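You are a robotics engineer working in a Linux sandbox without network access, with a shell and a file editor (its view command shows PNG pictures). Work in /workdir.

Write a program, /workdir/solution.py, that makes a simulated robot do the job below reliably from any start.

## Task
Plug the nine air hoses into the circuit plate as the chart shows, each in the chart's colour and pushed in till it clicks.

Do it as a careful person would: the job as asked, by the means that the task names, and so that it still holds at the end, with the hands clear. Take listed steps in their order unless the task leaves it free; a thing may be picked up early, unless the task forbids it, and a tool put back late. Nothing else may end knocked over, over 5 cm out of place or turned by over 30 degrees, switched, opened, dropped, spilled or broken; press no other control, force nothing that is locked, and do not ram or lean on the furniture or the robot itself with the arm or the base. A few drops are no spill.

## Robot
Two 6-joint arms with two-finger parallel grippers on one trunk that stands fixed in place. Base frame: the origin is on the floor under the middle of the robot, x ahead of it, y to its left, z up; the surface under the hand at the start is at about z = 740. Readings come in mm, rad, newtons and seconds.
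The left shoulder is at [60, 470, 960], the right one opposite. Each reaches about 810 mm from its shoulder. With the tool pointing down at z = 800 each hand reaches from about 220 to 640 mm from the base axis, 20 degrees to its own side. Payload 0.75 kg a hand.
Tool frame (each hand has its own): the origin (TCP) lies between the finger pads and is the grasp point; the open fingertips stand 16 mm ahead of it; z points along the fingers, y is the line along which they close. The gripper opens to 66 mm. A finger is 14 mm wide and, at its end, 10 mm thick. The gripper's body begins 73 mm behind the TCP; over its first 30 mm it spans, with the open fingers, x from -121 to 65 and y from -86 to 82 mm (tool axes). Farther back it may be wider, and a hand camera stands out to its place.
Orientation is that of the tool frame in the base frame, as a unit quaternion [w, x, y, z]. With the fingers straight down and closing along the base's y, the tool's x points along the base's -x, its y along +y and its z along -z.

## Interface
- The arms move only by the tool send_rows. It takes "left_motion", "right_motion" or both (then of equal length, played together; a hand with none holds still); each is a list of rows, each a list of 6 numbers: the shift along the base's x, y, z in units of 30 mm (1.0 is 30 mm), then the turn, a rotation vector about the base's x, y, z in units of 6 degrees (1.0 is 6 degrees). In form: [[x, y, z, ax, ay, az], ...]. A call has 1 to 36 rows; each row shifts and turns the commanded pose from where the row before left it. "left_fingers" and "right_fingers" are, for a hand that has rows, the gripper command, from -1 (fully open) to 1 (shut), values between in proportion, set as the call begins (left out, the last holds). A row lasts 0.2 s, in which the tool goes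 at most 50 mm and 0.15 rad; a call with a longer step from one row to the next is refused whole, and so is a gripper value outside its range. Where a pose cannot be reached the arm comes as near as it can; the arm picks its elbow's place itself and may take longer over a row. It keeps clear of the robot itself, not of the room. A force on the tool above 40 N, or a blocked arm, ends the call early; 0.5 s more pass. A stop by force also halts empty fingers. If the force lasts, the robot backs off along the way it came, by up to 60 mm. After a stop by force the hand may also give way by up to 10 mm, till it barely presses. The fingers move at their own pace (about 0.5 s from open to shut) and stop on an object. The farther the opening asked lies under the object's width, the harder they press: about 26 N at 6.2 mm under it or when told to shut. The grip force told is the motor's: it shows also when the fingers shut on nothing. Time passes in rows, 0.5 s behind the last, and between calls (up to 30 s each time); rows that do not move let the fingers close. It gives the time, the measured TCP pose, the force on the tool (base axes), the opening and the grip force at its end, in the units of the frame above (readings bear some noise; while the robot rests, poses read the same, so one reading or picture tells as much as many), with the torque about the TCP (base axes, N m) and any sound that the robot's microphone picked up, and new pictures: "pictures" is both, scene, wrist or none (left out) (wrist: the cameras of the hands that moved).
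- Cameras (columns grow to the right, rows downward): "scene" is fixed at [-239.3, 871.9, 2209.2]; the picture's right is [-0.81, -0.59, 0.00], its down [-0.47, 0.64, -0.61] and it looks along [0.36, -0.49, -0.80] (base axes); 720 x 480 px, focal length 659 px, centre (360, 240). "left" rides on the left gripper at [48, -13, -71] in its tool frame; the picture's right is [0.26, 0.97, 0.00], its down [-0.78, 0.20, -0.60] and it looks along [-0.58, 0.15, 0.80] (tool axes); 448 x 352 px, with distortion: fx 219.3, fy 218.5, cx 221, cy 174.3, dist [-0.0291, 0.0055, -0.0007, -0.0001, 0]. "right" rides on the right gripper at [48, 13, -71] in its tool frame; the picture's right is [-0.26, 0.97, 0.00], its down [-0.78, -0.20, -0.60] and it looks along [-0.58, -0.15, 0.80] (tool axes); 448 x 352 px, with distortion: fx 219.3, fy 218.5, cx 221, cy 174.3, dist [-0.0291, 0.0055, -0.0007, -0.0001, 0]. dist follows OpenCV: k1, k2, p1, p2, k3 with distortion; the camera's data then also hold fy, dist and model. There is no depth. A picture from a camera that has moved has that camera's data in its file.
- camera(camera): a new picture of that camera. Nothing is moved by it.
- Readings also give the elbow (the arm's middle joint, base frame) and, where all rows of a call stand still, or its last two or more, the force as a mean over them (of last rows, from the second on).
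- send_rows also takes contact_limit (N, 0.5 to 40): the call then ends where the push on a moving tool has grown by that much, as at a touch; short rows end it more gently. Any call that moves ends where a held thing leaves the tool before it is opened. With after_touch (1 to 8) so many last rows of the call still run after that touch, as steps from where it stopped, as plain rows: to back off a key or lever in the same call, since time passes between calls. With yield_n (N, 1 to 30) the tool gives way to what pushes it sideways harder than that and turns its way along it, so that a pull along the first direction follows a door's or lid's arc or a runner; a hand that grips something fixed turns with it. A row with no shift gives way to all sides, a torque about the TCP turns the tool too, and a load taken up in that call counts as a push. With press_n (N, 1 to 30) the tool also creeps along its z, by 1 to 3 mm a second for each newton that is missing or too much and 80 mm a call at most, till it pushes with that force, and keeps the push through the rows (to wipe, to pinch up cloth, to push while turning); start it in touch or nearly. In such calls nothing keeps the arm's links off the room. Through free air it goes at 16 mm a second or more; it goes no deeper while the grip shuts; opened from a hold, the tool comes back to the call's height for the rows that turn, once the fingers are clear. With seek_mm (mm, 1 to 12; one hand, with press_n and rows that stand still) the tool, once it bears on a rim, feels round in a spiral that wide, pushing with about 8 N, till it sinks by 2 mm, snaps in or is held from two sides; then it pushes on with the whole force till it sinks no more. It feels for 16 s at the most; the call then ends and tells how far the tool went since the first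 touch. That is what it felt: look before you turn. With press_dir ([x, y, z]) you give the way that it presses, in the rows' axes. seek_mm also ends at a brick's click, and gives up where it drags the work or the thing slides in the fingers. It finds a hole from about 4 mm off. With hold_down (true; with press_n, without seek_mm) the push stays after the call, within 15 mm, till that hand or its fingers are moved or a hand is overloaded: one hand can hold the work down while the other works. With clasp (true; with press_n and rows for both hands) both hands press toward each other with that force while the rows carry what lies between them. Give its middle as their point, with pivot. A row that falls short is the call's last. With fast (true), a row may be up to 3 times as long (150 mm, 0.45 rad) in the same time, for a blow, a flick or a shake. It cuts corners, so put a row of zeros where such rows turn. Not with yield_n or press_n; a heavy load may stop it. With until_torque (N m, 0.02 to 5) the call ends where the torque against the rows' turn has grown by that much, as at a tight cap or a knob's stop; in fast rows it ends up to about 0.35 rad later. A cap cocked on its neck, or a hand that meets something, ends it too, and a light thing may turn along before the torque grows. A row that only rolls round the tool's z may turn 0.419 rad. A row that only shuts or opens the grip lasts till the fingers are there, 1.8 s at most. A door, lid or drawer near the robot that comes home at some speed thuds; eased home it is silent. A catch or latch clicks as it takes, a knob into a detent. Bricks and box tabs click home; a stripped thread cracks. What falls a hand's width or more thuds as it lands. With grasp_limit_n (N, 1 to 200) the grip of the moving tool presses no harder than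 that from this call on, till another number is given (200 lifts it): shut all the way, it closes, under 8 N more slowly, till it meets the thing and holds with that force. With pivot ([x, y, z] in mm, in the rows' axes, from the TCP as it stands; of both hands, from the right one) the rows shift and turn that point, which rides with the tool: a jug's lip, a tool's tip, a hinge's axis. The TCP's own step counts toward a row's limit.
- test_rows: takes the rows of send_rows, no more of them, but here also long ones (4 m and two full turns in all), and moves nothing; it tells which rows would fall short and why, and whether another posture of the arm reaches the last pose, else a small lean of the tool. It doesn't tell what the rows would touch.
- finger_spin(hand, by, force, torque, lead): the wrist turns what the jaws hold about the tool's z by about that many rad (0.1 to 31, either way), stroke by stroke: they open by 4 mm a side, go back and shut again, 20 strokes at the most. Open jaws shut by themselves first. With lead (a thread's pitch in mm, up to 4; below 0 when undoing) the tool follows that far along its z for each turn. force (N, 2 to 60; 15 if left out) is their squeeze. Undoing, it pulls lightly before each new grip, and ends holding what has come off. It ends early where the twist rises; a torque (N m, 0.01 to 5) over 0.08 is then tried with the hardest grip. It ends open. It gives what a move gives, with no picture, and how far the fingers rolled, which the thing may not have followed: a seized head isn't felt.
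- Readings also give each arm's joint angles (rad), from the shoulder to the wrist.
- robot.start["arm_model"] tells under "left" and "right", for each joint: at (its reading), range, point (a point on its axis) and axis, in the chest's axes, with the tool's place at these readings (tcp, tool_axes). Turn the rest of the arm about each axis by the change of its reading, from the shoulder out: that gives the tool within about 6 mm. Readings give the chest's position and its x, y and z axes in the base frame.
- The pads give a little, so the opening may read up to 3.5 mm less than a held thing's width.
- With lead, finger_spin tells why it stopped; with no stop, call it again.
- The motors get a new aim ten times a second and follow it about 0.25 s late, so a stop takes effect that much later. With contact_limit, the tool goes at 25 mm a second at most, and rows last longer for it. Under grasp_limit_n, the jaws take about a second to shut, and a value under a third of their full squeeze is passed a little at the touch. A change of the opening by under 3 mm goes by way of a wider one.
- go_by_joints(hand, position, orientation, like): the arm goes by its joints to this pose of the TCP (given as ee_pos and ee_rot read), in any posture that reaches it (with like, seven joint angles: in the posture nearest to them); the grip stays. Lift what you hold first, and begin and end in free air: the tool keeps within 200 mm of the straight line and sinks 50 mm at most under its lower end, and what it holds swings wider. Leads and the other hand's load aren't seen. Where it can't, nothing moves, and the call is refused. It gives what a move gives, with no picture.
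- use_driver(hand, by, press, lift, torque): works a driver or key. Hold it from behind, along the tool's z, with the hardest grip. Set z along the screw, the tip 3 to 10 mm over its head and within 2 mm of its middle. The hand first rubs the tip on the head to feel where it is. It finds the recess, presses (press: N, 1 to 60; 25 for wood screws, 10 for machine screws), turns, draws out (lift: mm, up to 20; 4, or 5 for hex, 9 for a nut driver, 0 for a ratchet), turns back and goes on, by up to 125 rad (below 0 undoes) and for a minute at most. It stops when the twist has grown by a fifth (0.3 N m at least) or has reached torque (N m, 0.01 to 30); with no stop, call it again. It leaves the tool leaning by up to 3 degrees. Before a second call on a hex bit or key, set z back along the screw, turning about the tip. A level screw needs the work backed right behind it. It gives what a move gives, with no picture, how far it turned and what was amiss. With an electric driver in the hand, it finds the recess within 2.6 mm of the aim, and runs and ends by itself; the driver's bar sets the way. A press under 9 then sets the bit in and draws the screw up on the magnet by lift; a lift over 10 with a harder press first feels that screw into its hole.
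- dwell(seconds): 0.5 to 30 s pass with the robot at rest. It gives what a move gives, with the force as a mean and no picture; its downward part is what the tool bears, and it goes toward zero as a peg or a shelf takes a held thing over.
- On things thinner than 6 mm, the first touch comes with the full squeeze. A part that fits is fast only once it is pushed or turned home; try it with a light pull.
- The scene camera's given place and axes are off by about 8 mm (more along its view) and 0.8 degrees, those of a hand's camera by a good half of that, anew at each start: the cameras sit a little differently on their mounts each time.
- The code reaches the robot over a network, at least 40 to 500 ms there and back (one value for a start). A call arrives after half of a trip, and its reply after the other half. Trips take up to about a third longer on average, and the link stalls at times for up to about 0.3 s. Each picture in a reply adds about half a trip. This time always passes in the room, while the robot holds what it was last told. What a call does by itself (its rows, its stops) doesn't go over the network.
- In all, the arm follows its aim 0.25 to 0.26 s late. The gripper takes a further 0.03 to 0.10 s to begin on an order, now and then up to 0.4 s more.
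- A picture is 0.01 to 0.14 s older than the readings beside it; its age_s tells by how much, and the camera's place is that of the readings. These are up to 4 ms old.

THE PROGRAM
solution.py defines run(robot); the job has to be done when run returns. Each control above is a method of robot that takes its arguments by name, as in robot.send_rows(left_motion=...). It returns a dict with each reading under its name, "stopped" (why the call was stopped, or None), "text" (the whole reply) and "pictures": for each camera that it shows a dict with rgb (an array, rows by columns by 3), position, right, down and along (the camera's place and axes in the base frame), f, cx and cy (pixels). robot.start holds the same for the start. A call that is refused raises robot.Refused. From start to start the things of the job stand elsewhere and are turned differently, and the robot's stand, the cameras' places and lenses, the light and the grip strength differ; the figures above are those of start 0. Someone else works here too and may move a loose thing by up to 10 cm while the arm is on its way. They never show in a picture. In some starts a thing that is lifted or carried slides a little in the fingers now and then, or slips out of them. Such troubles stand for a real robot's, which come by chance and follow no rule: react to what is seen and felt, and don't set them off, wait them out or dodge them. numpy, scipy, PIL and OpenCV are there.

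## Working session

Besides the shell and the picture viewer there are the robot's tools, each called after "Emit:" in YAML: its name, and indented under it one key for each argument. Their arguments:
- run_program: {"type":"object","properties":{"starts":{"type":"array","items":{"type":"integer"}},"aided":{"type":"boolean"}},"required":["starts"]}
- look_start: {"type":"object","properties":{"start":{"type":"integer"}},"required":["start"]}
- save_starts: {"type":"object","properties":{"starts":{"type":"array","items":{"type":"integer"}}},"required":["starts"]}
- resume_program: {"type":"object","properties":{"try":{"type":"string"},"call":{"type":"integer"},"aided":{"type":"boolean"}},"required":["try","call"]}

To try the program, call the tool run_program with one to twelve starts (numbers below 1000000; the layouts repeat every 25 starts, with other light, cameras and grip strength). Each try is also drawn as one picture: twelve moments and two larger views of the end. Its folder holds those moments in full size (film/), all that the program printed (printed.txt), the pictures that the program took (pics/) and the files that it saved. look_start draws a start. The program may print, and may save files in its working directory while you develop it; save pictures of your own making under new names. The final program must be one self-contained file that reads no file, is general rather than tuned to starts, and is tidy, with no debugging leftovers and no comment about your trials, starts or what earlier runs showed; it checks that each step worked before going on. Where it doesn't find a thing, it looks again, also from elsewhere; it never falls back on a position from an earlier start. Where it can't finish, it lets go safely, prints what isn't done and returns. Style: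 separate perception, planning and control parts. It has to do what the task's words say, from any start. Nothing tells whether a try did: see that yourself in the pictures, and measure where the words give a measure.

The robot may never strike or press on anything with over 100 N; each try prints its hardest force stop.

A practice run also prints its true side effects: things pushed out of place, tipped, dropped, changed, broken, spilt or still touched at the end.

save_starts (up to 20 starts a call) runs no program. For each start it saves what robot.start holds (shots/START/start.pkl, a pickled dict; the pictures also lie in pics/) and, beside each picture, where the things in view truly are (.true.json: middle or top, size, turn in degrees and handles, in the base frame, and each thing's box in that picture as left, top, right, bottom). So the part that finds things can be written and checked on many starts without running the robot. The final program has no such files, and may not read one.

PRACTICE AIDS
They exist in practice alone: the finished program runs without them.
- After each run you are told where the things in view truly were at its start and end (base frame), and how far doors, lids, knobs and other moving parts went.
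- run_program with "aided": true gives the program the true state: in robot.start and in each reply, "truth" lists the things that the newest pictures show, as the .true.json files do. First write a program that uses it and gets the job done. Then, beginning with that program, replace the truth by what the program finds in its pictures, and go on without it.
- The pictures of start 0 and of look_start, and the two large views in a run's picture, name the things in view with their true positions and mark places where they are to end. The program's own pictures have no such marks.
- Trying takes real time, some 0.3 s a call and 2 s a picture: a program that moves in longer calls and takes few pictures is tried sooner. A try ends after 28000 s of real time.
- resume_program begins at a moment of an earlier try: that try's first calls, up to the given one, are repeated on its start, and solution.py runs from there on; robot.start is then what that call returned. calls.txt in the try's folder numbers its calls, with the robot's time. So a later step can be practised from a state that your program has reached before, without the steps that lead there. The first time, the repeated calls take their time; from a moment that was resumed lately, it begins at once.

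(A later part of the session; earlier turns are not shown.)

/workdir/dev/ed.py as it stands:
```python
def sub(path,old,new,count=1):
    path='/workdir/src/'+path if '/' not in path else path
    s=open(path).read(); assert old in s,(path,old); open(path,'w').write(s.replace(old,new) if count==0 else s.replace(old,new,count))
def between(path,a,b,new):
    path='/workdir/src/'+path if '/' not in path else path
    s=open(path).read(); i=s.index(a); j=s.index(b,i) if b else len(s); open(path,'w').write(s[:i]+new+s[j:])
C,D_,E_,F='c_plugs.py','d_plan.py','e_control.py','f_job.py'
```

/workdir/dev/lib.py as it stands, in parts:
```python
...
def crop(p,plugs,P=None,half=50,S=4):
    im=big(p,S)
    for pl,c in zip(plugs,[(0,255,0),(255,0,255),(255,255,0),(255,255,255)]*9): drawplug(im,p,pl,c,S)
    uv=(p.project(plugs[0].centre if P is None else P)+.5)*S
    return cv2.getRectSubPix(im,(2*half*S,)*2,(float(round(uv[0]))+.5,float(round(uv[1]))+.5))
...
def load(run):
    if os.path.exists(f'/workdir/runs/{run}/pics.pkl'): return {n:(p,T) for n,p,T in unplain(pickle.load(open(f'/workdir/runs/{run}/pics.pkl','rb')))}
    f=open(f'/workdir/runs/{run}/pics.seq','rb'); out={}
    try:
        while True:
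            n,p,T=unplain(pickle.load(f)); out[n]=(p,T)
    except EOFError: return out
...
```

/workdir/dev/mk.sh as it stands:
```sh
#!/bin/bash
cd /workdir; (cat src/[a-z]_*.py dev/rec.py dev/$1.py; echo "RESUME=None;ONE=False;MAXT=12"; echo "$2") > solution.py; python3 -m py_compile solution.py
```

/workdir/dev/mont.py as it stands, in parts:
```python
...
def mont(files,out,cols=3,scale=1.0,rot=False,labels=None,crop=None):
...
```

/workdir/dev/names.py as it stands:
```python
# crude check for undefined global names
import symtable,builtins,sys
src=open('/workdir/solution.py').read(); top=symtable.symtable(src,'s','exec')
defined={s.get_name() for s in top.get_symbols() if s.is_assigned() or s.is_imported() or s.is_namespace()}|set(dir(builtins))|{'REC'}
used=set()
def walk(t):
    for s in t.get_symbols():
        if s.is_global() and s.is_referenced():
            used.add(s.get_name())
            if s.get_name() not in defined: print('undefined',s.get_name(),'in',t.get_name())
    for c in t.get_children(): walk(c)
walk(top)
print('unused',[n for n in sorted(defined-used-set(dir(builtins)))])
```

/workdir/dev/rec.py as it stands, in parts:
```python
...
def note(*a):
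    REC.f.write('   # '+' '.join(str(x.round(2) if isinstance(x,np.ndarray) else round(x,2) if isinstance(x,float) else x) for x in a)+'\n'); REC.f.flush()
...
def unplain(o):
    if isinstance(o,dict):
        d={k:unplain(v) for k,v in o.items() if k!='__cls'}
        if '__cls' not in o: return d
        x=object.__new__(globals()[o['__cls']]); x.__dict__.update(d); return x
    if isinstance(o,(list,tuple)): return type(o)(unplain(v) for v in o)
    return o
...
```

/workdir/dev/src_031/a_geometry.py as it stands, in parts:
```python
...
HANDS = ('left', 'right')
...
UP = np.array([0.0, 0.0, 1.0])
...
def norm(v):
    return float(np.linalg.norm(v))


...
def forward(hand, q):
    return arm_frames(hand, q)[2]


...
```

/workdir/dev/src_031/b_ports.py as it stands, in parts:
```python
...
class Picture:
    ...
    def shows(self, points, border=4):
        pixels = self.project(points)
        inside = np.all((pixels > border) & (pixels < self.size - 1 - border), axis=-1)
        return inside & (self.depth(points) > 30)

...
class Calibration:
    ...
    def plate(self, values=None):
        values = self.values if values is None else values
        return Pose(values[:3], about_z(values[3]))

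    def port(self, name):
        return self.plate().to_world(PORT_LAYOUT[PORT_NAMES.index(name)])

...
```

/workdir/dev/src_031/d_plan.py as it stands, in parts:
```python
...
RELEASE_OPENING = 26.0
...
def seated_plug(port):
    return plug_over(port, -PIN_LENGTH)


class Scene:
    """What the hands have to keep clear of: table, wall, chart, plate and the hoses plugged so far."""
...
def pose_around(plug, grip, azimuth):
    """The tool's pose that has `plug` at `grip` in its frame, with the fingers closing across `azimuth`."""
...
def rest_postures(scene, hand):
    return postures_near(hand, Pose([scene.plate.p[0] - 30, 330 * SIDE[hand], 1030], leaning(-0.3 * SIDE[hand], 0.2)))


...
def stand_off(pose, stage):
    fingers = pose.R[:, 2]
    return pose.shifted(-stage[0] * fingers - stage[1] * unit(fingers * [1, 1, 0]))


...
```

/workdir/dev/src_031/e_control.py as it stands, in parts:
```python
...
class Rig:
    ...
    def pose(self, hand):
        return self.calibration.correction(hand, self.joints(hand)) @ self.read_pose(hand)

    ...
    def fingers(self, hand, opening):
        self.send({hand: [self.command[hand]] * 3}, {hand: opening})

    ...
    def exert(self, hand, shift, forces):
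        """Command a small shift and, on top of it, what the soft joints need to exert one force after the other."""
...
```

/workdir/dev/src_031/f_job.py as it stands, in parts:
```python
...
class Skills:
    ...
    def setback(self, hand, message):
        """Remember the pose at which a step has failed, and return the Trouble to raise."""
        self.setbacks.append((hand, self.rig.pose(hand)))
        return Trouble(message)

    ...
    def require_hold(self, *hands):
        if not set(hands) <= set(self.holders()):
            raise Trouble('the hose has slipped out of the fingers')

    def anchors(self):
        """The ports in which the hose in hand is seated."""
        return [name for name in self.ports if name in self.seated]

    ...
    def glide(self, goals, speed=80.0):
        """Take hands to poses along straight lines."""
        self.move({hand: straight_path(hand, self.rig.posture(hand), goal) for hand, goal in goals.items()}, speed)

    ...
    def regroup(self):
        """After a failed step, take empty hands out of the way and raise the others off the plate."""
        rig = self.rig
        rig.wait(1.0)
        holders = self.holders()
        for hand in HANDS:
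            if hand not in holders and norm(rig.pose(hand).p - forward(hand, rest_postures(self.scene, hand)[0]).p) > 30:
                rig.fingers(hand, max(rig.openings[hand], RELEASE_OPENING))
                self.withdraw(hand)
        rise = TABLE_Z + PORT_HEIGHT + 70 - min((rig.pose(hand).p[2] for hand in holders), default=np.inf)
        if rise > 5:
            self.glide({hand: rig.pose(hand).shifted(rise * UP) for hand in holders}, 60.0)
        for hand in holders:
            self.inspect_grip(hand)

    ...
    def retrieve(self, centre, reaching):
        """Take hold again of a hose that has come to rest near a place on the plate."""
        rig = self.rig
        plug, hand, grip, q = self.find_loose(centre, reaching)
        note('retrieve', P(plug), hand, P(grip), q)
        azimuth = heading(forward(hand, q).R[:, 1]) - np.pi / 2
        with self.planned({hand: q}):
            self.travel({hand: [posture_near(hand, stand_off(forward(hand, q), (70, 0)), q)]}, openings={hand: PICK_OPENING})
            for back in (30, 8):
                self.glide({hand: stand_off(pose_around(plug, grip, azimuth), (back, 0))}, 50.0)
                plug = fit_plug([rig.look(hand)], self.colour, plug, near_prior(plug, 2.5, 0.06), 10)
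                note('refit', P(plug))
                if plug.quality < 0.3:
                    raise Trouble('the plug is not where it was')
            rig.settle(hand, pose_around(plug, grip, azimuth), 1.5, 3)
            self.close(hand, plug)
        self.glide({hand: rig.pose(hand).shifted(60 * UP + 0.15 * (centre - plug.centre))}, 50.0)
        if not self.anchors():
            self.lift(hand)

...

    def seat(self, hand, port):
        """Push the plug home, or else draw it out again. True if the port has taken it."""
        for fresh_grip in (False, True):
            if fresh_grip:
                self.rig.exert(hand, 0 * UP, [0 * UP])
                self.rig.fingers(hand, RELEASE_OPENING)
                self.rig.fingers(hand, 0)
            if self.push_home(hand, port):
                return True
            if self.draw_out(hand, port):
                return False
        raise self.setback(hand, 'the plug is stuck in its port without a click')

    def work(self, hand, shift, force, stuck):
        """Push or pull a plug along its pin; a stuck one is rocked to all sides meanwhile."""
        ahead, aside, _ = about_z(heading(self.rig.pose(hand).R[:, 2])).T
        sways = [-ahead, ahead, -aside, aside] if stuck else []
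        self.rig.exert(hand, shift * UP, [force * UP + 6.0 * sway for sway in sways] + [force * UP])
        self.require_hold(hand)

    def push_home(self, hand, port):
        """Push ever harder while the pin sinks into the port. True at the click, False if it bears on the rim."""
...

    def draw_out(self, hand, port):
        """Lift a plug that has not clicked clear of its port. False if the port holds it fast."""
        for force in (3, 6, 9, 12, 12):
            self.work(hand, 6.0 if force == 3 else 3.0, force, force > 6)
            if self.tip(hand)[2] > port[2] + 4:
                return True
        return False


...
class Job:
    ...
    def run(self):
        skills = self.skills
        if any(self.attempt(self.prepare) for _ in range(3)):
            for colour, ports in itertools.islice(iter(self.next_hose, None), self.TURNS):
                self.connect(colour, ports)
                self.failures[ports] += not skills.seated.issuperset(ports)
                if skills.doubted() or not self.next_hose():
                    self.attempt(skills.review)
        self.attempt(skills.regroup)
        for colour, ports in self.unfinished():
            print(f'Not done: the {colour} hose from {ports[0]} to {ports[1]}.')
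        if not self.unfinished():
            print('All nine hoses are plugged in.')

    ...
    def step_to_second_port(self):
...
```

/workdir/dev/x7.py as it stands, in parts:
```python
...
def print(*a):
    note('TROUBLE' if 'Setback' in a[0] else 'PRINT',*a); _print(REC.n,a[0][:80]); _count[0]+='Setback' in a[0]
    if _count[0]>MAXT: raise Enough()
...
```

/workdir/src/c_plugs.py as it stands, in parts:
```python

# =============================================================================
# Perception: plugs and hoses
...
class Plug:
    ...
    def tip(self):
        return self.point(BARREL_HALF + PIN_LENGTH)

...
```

```bash
cd /workdir; cat > /tmp/e.py <<'EOF'
exec(open('/workdir/dev/ed.py').read())
between(F,'    def seat(self, hand, port):','    def work(self','''    def seat(self, hand, port):
        """Push the plug home, or else draw it out again. True if the port has taken it."""
        if self.push_home(hand, port):
            return True
        if self.jammed(hand, port):
            note('JAMMED')
            self.rig.exert(hand, 0 * UP, [0 * UP])
            self.rig.fingers(hand, RELEASE_OPENING)         # let go, the plug rights itself in the port
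            self.rig.fingers(hand, 0)
            self.require_hold(hand)
            if self.push_home(hand, port):
                return True
        self.draw_out(hand, port)
        return False

''')
between(F,'    def draw_out(self, hand, port):','# ======','''    def jammed(self, hand, port):
        """Whether the port holds the pin against a light pull."""
        before = self.tip(hand)[2]
        self.work(hand, 6.0, 3, False)
        return self.tip(hand)[2] < min(before + 2.5, port[2] - 3)

    def draw_out(self, hand, port):
        """Lift a plug that has not clicked clear of its port."""
        forces = [3, 6, 9, 12, 12]
        while self.tip(hand)[2] < port[2] + 4:
            if not forces:
                raise self.setback(hand, 'the plug is stuck in its port without a click')
            self.work(hand, 3.0, forces[0], forces.pop(0) > 6)


''')
sub(F,'''    def anchors(self):''','''    def require_no_slip(self):
        """Every hand that has shut its fingers has to hold the hose still."""
        self.require_hold(*(hand for hand in HANDS if self.rig.openings[hand] == 0))

    def anchors(self):''')
sub(F,'''        skills = self.skills
        if skills.anchors():
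            self.step_to_second_port()''','''        skills = self.skills
        skills.require_no_slip()
        if skills.anchors():
            self.step_to_second_port()''')
sub(F,'''            if hand not in holders and norm(rig.pose(hand).p - forward(hand, rest_postures(self.scene, hand)[0]).p) > 30:
''','''            away = norm(rig.pose(hand).p - forward(hand, rest_postures(self.scene, hand)[0]).p) > 30
            if hand not in holders and (away or rig.openings[hand] == 0):
''')
sub(F,'''self.glide({hand: stand_off(pose_around(plug, grip, azimuth), (back, 0))}, 50.0)''','''self.glide({hand: stand_off(pose_around(plug, grip, azimuth), (back, 0))}, 10.0 + back)''')
EOF
python3 /tmp/e.py; grep -n "CHECKPOINT\|bring_\|plug_in" runs/031_start91/log.txt | awk -F: '$1<560' | tail -12; for r in 031_start97 031_start95 030_start77 027_start86; do echo $r; grep "CHECKPOINT\|bring_" runs/$r/log.txt | grep -B1 "bring" | grep -B1 "S2\|V12\|B1" | tr '\n' ' '; echo; done
```

```text
303:   # >> plug_in
325:   # CHECKPOINT 189 189
361:   # CHECKPOINT 214 214
382:   # CHECKPOINT 226 226
383:   # >> bring_first left ('A1', 'V4')
386:   # >> plug_in
408:   # CHECKPOINT 241 241
409:   # >> bring_second right V4
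411:   # >> plug_in
540:   # CHECKPOINT 319 319
541:   # >> bring_second right V4
543:   # >> plug_in
031_start97
   # CHECKPOINT 154 154    # >> bring_first right ('B1', 'V2') --    # CHECKPOINT 276 276    # >> bring_first right ('R2', 'V12')    # CHECKPOINT 290 290    # >> bring_second left V12 --    # CHECKPOINT 474 474    # >> bring_first left ('V14', 'S2')    # CHECKPOINT 489 489    # >> bring_second right S2    # CHECKPOINT 567 567    # >> bring_second right S2    # CHECKPOINT 653 653    # >> bring_second right S2 
031_start95
   # CHECKPOINT 160 160    # >> bring_first right ('B1', 'V2') --    # CHECKPOINT 298 298    # >> bring_first right ('R2', 'V12') --    # CHECKPOINT 357 357    # >> bring_second right V12 --    # CHECKPOINT 502 502    # >> bring_second right V12 --    # CHECKPOINT 674 674    # >> bring_first left ('V14', 'S2')    # CHECKPOINT 687 687    # >> bring_second right S2 
030_start77
   # CHECKPOINT 218 218    # >> bring_first right ('B1', 'V2') --    # CHECKPOINT 242 242    # >> bring_first right ('B1', 'V2') --    # CHECKPOINT 434 434    # >> bring_first right ('R2', 'V12') --    # CHECKPOINT 462 462    # >> bring_second left V12 --    # CHECKPOINT 654 654    # >> bring_first left ('V14', 'S2') --    # CHECKPOINT 684 684    # >> bring_second right S2 
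027_start86
   # CHECKPOINT 232 232    # >> bring_first right ('B1', 'V2')    # CHECKPOINT 343 343    # >> bring_first right ('B1', 'V2') --    # CHECKPOINT 491 491    # >> bring_first right ('R2', 'V12')    # CHECKPOINT 513 513    # >> bring_second left V12 --    # CHECKPOINT 669 669    # >> bring_first left ('V14', 'S2')    # CHECKPOINT 683 683    # >> bring_second right S2 
```

```bash
cd /workdir; cat > /tmp/e.py <<'EOF'
exec(open('/workdir/dev/ed.py').read())
between(F,'    def draw_out(self, hand, port):','# ======','''    def draw_out(self, hand, port):
        """Lift a plug that has not clicked clear of its port."""
        def inside():
            return self.tip(hand)[2] < port[2] + 4

        for force in (5, 7, 9, 12, 12):
            if inside():
                self.work(hand, 3.0, force, force > 7)
        if inside():
            raise self.setback(hand, 'the plug is stuck in its port without a click')


''')
EOF
python3 /tmp/e.py; dev/mk.sh x7 "RESUME='031_start91/cp_241.pkl';ONE=True;MAXT=3"; python3 dev/names.py
```

```text
unused ['D', 'copy', 'run']
```

Emit:
resume_program:
  try: "031_start91"
  call: 241

```text
start 91: the program ran to its end; ended at 523 s after 20 calls; force stops 0; side effects: none; picture: runs/032_start91/film.png
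truly, at the start (base frame, mm): air hose middle [531.0, 329.0, 743.0]; hose plug middle [392.0, 368.0, 747.0], turned -109.0 degrees; hose plug middle [672.0, 293.0, 747.0], turned -106.0 degrees; air hose middle [401.0, 355.0, 743.0]; hose plug middle [260.0, 323.0, 747.0], turned -77.0 degrees; hose plug middle [543.0, 387.0, 747.0], turned -77.0 degrees; air hose middle [457.0, 280.0, 743.0]; hose plug middle [312.0, 280.0, 747.0], turned -90.0 degrees; hose plug middle [603.0, 281.0, 747.0], turned -90.0 degrees; air hose middle [494.0, 213.0, 743.0]; hose plug middle [374.0, 222.0, 747.0], turned -94.0 degrees; hose plug middle [614.0, 205.0, 747.0], turned -94.0 degrees; air hose middle [393.0, 176.0, 743.0]; hose plug middle [273.0, 179.0, 747.0], turned -91.0 degrees; hose plug middle [513.0, 173.0, 747.0], turned -91.0 degrees; air hose middle [416.0, -310.0, 743.0]
truly, at the end (base frame, mm): air hose middle [531.0, 329.0, 743.0]; hose plug middle [392.0, 368.0, 747.0], turned -109.0 degrees; hose plug middle [672.0, 293.0, 747.0], turned -106.0 degrees; air hose middle [401.0, 355.0, 743.0]; hose plug middle [260.0, 323.0, 747.0], turned -77.0 degrees; hose plug middle [543.0, 387.0, 747.0], turned -77.0 degrees; air hose middle [457.0, 280.0, 743.0]; hose plug middle [312.0, 280.0, 747.0], turned -90.0 degrees; hose plug middle [603.0, 281.0, 747.0], turned -90.0 degrees; air hose middle [494.0, 213.0, 743.0]; hose plug middle [374.0, 222.0, 747.0], turned -94.0 degrees; hose plug middle [614.0, 205.0, 747.0], turned -94.0 degrees; air hose middle [393.0, 176.0, 743.0]; hose plug middle [273.0, 179.0, 747.0], turned -91.0 degrees; hose plug middle [513.0, 173.0, 747.0], turned -91.0 degrees; air hose middle [437.0, -13.0, 866.0]
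```

```bash
cd /workdir; cut -c1-150 runs/032_start91/log.txt; dev/mk.sh x7 "RESUME='031_start97/cp_489.pkl';ONE=True;MAXT=3"
```

```text
   # >> begin red ('V4', 'A1')
   # CHECKPOINT 0 0
   # >> bring_second right V4
1 send_rows t=491.7 right n=13 p=[388.6, -50.0, 894.8] F=[-2.7, -5.9, 1.6] w=12.6   
   # >> plug_in
2 send_rows t=494.1 right n=8 p=[389.2, -50.5, 834.3] F=[0.8, 0.9, 2.2] w=12.6   
3 camera {'camera': 'right'}
   # held [-0.3  0.2 11.9] ax[ 0.82 -0.    0.57] q0.62 ang 55.0 port True [ 0.93 -0.37 -0.14]
4 send_rows t=496.1 right n=3 p=[391.5, -52.1, 823.4] F=[-2.7, -6.0, 3.0] w=12.6   
5 send_rows t=497.2 right n=2 p=[392.8, -49.4, 822.2] F=[-1.5, -1.9, 2.8] w=12.6   
6 send_rows t=498.5 right n=3 p=[392.6, -49.9, 821.8] F=[1.8, 4.7, -3.2] w=12.6   
   # above [0.31 1.04 4.58] for [-0.5  0.   0. ]
7 send_rows t=500.0 right n=4 p=[392.4, -50.3, 816.5] F=[-2.3, -3.4, 5.8] w=12.6   
   # landing [ 0.    0.73 -0.76]
8 send_rows t=501.1 right n=2 p=[392.5, -50.2, 816.1] F=[-5.3, -8.2, 12.7] w=12.6   
   # push 5 [ 0.16  0.74 -1.09]
9 send_rows t=505.0 right n=16 p=[392.1, -49.3, 815.7] F=[-4.3, -1.6, 15.4] w=12.6   
   # push 8 [ 0.03  1.35 -1.36]
10 send_rows t=506.9 right n=6 p=[390.8, -49.0, 823.4] F=[1.9, 3.6, -5.2] w=12.6   
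11 send_rows t=508.0 right n=2 p=[389.8, -50.0, 824.9] F=[2.6, 6.6, -5.2] w=12.6   
12 send_rows t=509.5 right n=4 p=[389.8, -50.2, 824.1] F=[-0.4, 0.4, 2.2] w=12.6   
   # above [-2.59  1.09  6.86] for [-2.  0.  0.]
13 send_rows t=510.8 right n=3 p=[390.0, -51.2, 815.4] F=[-0.7, -2.3, 4.5] w=12.6   
   # landing [-2.47  0.02 -1.88]
14 send_rows t=512.0 right n=2 p=[390.3, -50.9, 812.9] F=[-1.9, -5.3, 8.5] w=12.6   
   # push 5 [-2.17  0.14 -4.35]
15 send_rows t=513.1 right n=2 p=[390.1, -51.1, 809.6] F=[-1.4, -3.5, 11.0] w=12.6   
   # push 8 [-2.34 -0.28 -7.67]
16 send_rows t=514.4 right n=3 p=[390.4, -50.6, 807.6] F=[-3.0, -5.0, 17.7] w=12.6   {'heard': 'snap'}
   # push 11 [-1.91  0.11 -9.6 ]
   # SEATED V4 right 1 [-2.47  0.02 -1.88] [-1.91  0.19 -9.6 ]
17 send_rows t=516.2 right n=5 p=[390.3, -50.5, 807.8] F=[-1.5, -1.2, 1.6] w=12.6   
   # >> let_go right
18 send_rows t=517.7 right n=3 p=[390.2, -50.4, 807.7] F=[-0.1, 0.0, -1.1] w=26.5 {'right_fingers': 0.21212121212121215}  
19 send_rows t=519.9 right n=7 p=[341.2, -49.6, 841.9] F=[1.6, 5.7, -5.0] w=26.5   
20 send_rows t=523.4 right n=14 p=[327.9, -327.8, 1030.8] F=[4.6, 3.0, 0.4] w=26.5   
   # CHECKPOINT 20 20
   # real 36.95
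```

Emit:
resume_program:
  try: "031_start97"
  call: 489

```text
start 97: the program ran to its end; ended at 1070 s after 59 calls; force stops 0; side effects: none; picture: runs/033_start97/film.png
truly, at the start (base frame, mm): air hose middle [465.0, 355.0, 743.0]; hose plug middle [322.0, 384.0, 747.0], turned -101.0 degrees; hose plug middle [607.0, 326.0, 747.0], turned -102.0 degrees; air hose middle [502.0, 302.0, 743.0]; hose plug middle [357.0, 314.0, 747.0], turned -95.0 degrees; hose plug middle [646.0, 289.0, 747.0], turned -95.0 degrees; air hose middle [515.0, 217.0, 743.0]; hose plug middle [371.0, 198.0, 747.0], turned -83.0 degrees; hose plug middle [659.0, 234.0, 747.0], turned -83.0 degrees; air hose middle [354.0, 227.0, 743.0]; hose plug middle [234.0, 217.0, 747.0], turned -85.0 degrees; hose plug middle [473.0, 237.0, 747.0], turned -85.0 degrees; air hose middle [370.0, 178.0, 743.0]; hose plug middle [250.0, 167.0, 747.0], turned -84.0 degrees; hose plug middle [489.0, 190.0, 747.0], turned -84.0 degrees; air hose middle [471.0, -315.0, 743.0]
truly, at the end (base frame, mm): air hose middle [299.0, -92.0, 832.0]; hose plug middle [360.0, -70.0, 806.0], turned -123.0 degrees; hose plug middle [293.0, -70.0, 807.0], turned -2.0 degrees; air hose middle [329.0, -190.0, 852.0]; hose plug middle [400.0, -242.0, 806.0], turned 7.0 degrees; hose plug middle [293.0, -112.0, 806.0], turned 5.0 degrees; air hose middle [515.0, 217.0, 743.0]; hose plug middle [371.0, 200.0, 747.0], turned -82.0 degrees; hose plug middle [659.0, 236.0, 747.0], turned -83.0 degrees; air hose middle [453.0, -207.0, 789.0]; hose plug middle [410.0, -293.0, 755.0], turned -14.0 degrees; hose plug middle [402.0, -148.0, 787.0], turned 110.0 degrees; air hose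 middle [357.0, 46.0, 830.0]; hose plug middle [338.0, 64.0, 806.0], turned -70.0 degrees; hose plug middle [375.0, -6.0, 810.0], turned 54.0 degrees; air hose middle [438.0, -17.0, 864.0]
3 Setback: the plug has shifted in the fingers
```

```bash
cd /workdir; cut -c1-150 runs/033_start97/log.txt | grep "#" | head -70; grep "SEATED" runs/031_start97/log.txt | cut -c1-40 | tr '\n' ' '; ls runs/033_start97/film
```

```text
   # >> begin yellow ('S2', 'V14')
   # CHECKPOINT 0 0
   # >> bring_second right S2
   # >> plug_in
   # held [-2.6  0.5  7.3] ax[0.84 0.04 0.54] q0.67 ang 57.4 port True [-0.06 -0.23 -0.37]
   # TROUBLE Setback: the plug has shifted in the fingers
   # >> regroup
   # CHECKPOINT 6 6
   # >> hand_over
   # neck [ 1.88  5.59 -7.68]
   # neck [ 0.47  2.7  -6.78]
   # neck [ 0.47  2.7  -6.78]
   # >> settle left
   # left [-0.21 -0.41  0.86 -0.13 -0.03 -0.22]
   # >> close left
   # expected [39.6 -1.  36.5] ax[0.81 0.   0.59] q0.00 ang 54.0 got [39.4  0.  36.8] ax[0.81 0.   0.59] q0.00 ang 53.9
   # CHECKPOINT 17 17
   # >> let_go right
   # CHECKPOINT 21 21
   # >> hand_over
   # hanging [335.6  61.9 845.9] ax[ 0.27  0.23 -0.94] q0.73 ang 164.2
   # hanging [335.9  60.5 847.1] ax[-0.    0.12 -0.99] q0.90 ang -179.7
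   # hanging [337.9  61.8 847.5] ax[ 0.01  0.11 -0.99] q0.90 ang 179.7
   # >> settle right
   # left [ 0.29  0.14 -1.45 -0.52 -0.38  0.26]
   # >> close right
   # expected [3.3 0.2 9.3] ax[ 0.81 -0.01  0.59] q0.90 ang 54.0 got [ 2.2  0.5 10.1] ax[0.8  0.01 0.6 ] q0.73 ang 53.3
   # CHECKPOINT 31 31
   # >> let_go left
   # CHECKPOINT 34 34
   # >> bring_second right S2
   # >> plug_in
   # held [ 2.9 -0.1  9.6] ax[0.8  0.03 0.6 ] q0.75 ang 53.3 port True [-0.3  -0.32 -0.46]
   # above [-1.37  1.05  4.31] for [-0.5  0.   0. ]
   # landing [-1.02 -0.08 -1.63]
   # push 5 [-2.85  0.42 -4.17]
   # push 8 [-2.46  0.51 -4.98]
   # push 11 [-2.32  0.63 -5.79]
   # push 13 [-2.32  0.56 -6.02]
   # push 15 [-2.25  0.47 -6.97]
   # push 17 [-2.    0.02 -8.21]
   # push 17 [-1.87 -0.03 -8.41]
   # JAMMED
   # push 5 [-1.88  0.14 -6.99]
   # push 8 [-1.98 -0.09 -8.13]
   # SEATED S2 right 0 [-1.02 -0.08 -1.63] [-1.96 -0.26 -8.13]
   # >> let_go right
   # CHECKPOINT 59 59
   # real 128.18
   # SEATED C1 left 0 [-0.13 -0.09 -1.66    # SEATED A2 right 0 [-2.    0.14 -2.5    # SEATED C2 right 0 [-1.04  0.1  -1.8    # SEATED B2 left 0 [-1.86 -0.5  -1.84    # SEATED B1 right 1 [-2.42 -0.3  -1.4    # SEATED V2 left 0 [-1.07 -0.71 -1.33    # SEATED A1 left 0 [-1.22  0.25 -1.82    # SEATED V4 right 0 [-1.45 -0.57 -1.8    # SEATED R2 right 0 [-3.09 -0.1  -3.3    # SEATED V12 left 0 [-0.79  0.04 -0.     # SEATED P3 left 0 [-0.5  -0.21 -1.02    # SEATED R1 right 0 [-0.28  0.48 -0.5    # SEATED V1 right 0 [-0.38  0.45 -1.6    # SEATED P2 left 1 [-1.25 -0.38 -2.37    # SEATED V14 left 0 [-1.24 -0.66 -2.7    # SEATED S2 right 1 [-3.49  1.36 -1.6    # SEATED P1 left 1 [-0.87 -0.36 -0.34    # SEATED S1 left 0 [-0.8  -1.38 -1.22 00_0s.png
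01_49s.png
02_73s.png
03_113s.png
04_166s.png
05_240s.png
06_317s.png
07_458s.png
08_637s.png
09_844s.png
10_942s.png
11_1070s.png
```

View /workdir/runs/033_start97/film.png

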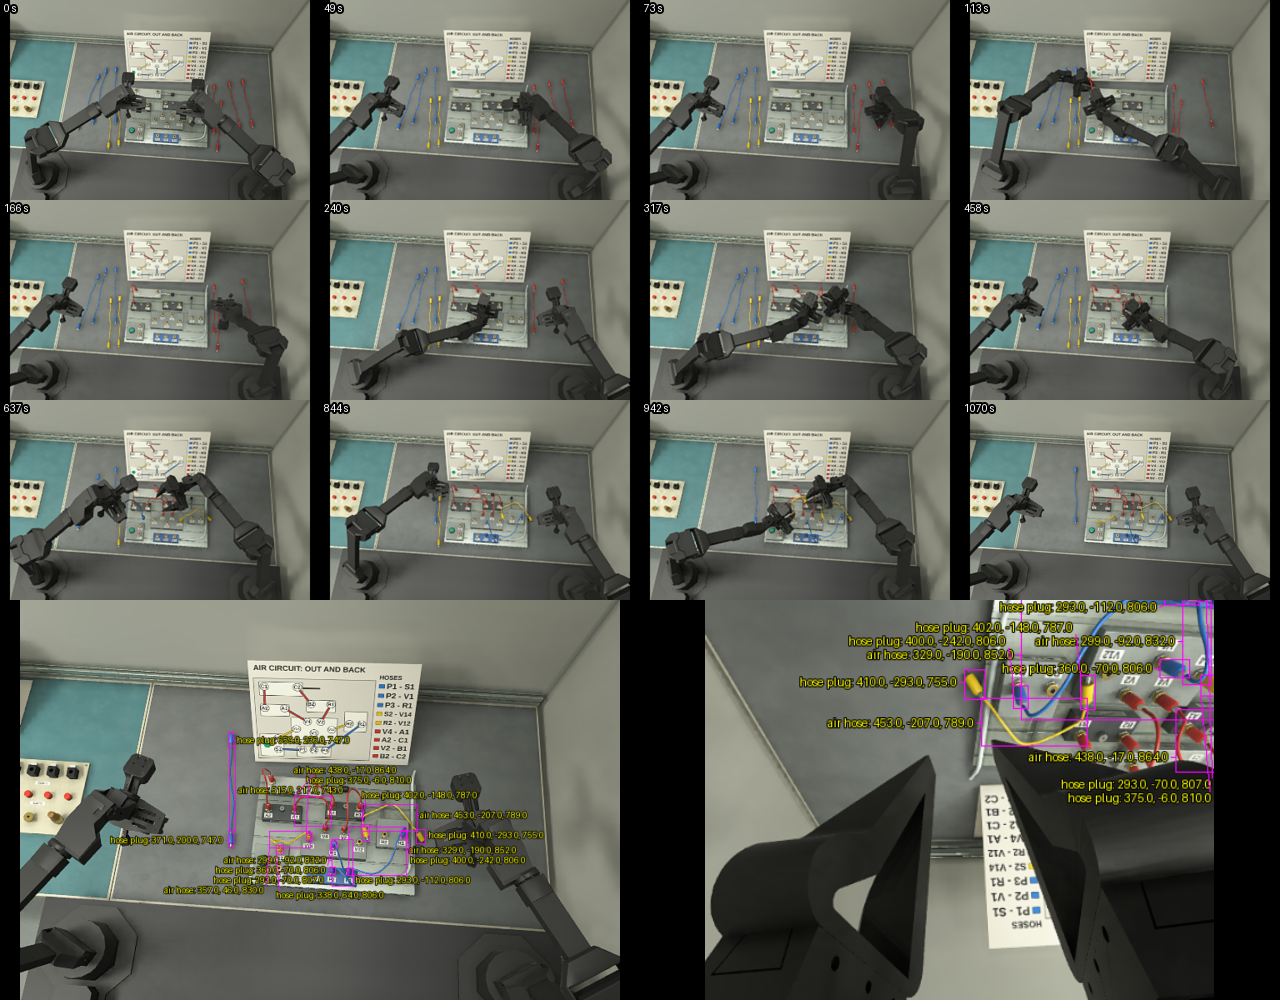

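```bash
cd /workdir; grep -c "pop" runs/033_start97/log.txt; grep "heard" runs/033_start97/log.txt | cut -c1-160; grep -l "'pop'" runs/031*/log.txt; cat > dev/t83.py <<'EOF'
exec(open('/workdir/dev/lib.py').read())
Pp=load('033_start97'); print(list(Pp))
d=unplain(pickle.load(open('/workdir/runs/033_start97/cp_0.pkl','rb'))); sc=Scene(d['rig'].calibration.plate())
ims=[];lab=[]
for n,(p,T) in Pp.items():
    pl=seated_plug(sc.port('V14'))
    if p.shows(pl.centre[None]).all(): ims.append(crop(p,[pl],half=40,S=4)); lab.append(str(n))
mont(ims[:8],'v/m.png',4,1,True,lab[:8])
EOF
export OMP_NUM_THREADS=1 OPENBLAS_NUM_THREADS=1; python3 dev/t83.py
```

```text
0
54 send_rows t=1060.0 right n=15 p=[322.5, 72.3, 810.5] F=[-1.8, 3.2, 12.7] w=12.5   {'heard': 'snap'}
[3, 6, 9, 10, 12, 13, 15, 16, 24, 26, 28, 31, 37]
```

View /workdir/v/m.png

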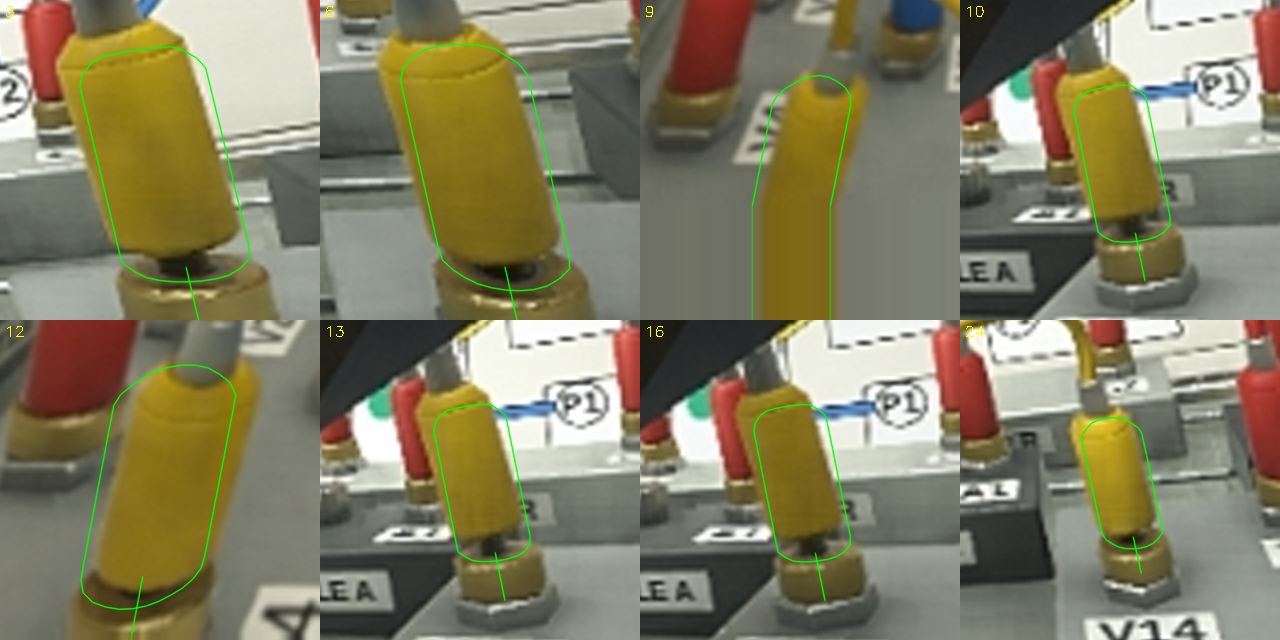

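```bash
cd /workdir; for f in $(grep -l "pop" runs/0[123]*/log.txt); do echo "== $f"; grep -E "pop|checked|PRINT" $f | cut -c1-60,120-220 | cut -c1-170 | head -8; done 2>&1 | head -90; ls -d runs/* | sed 's/_.*//' | uniq -c | tr '\n' ' '
```

```text
== runs/023_start60/log.txt
567 send_rows t=1177.6 right n=7 p=[434.2, -253.6, 834.0] F=
611 send_rows t=1270.3 left n=22 p=[365.6, -106.6, 912.7] F=row 6 (left hand): the force on the tool passed its limit at 40 N (the readings are from after the  {
== runs/023_start75/log.txt
726 send_rows t=1363.2 left n=13 p=[362.9, -131.7, 865.7] F=force on the tool passed its limit at 40 N (the readings are from after the {'heard': 'pop'}
== runs/027_start83/log.txt
195 send_rows t=405.8 right n=18 p=[380.5, -107.7, 897.4] F=hed as far as the arm can': "row 15 (row 15: the arm can't take that pose from this posture; short by
== runs/027_start87/log.txt
403 send_rows t=807.6 right n=18 p=[325.8, -331.7, 1027.0] F
== runs/028_start87/log.txt
15 send_rows t=805.8 right n=18 p=[325.3, -331.4, 1025.6] F=
   # checked R1 False
   # checked V4 True
   # checked C2 True
   # checked V2 True
   # checked A2 True
   # checked A1 True
   # checked V1 False
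      1 runs/020       3 runs/021       1 runs/022      10 runs/023       3 runs/024       3 runs/025       1 runs/026      10 runs/027       1 runs/028       1 runs/029       4 runs/030      12 runs/031       1 runs/032       1 runs/033 
```

```bash
cd /workdir; dev/mk.sh x7 "MAXT=14"; python3 dev/names.py; rm -rf dev/src_034; cp -r src dev/src_034; df -h /workdir | tail -1
```

```text
unused ['D', 'copy', 'run']
/dev/vda        252G   13G   69G  16% /
```

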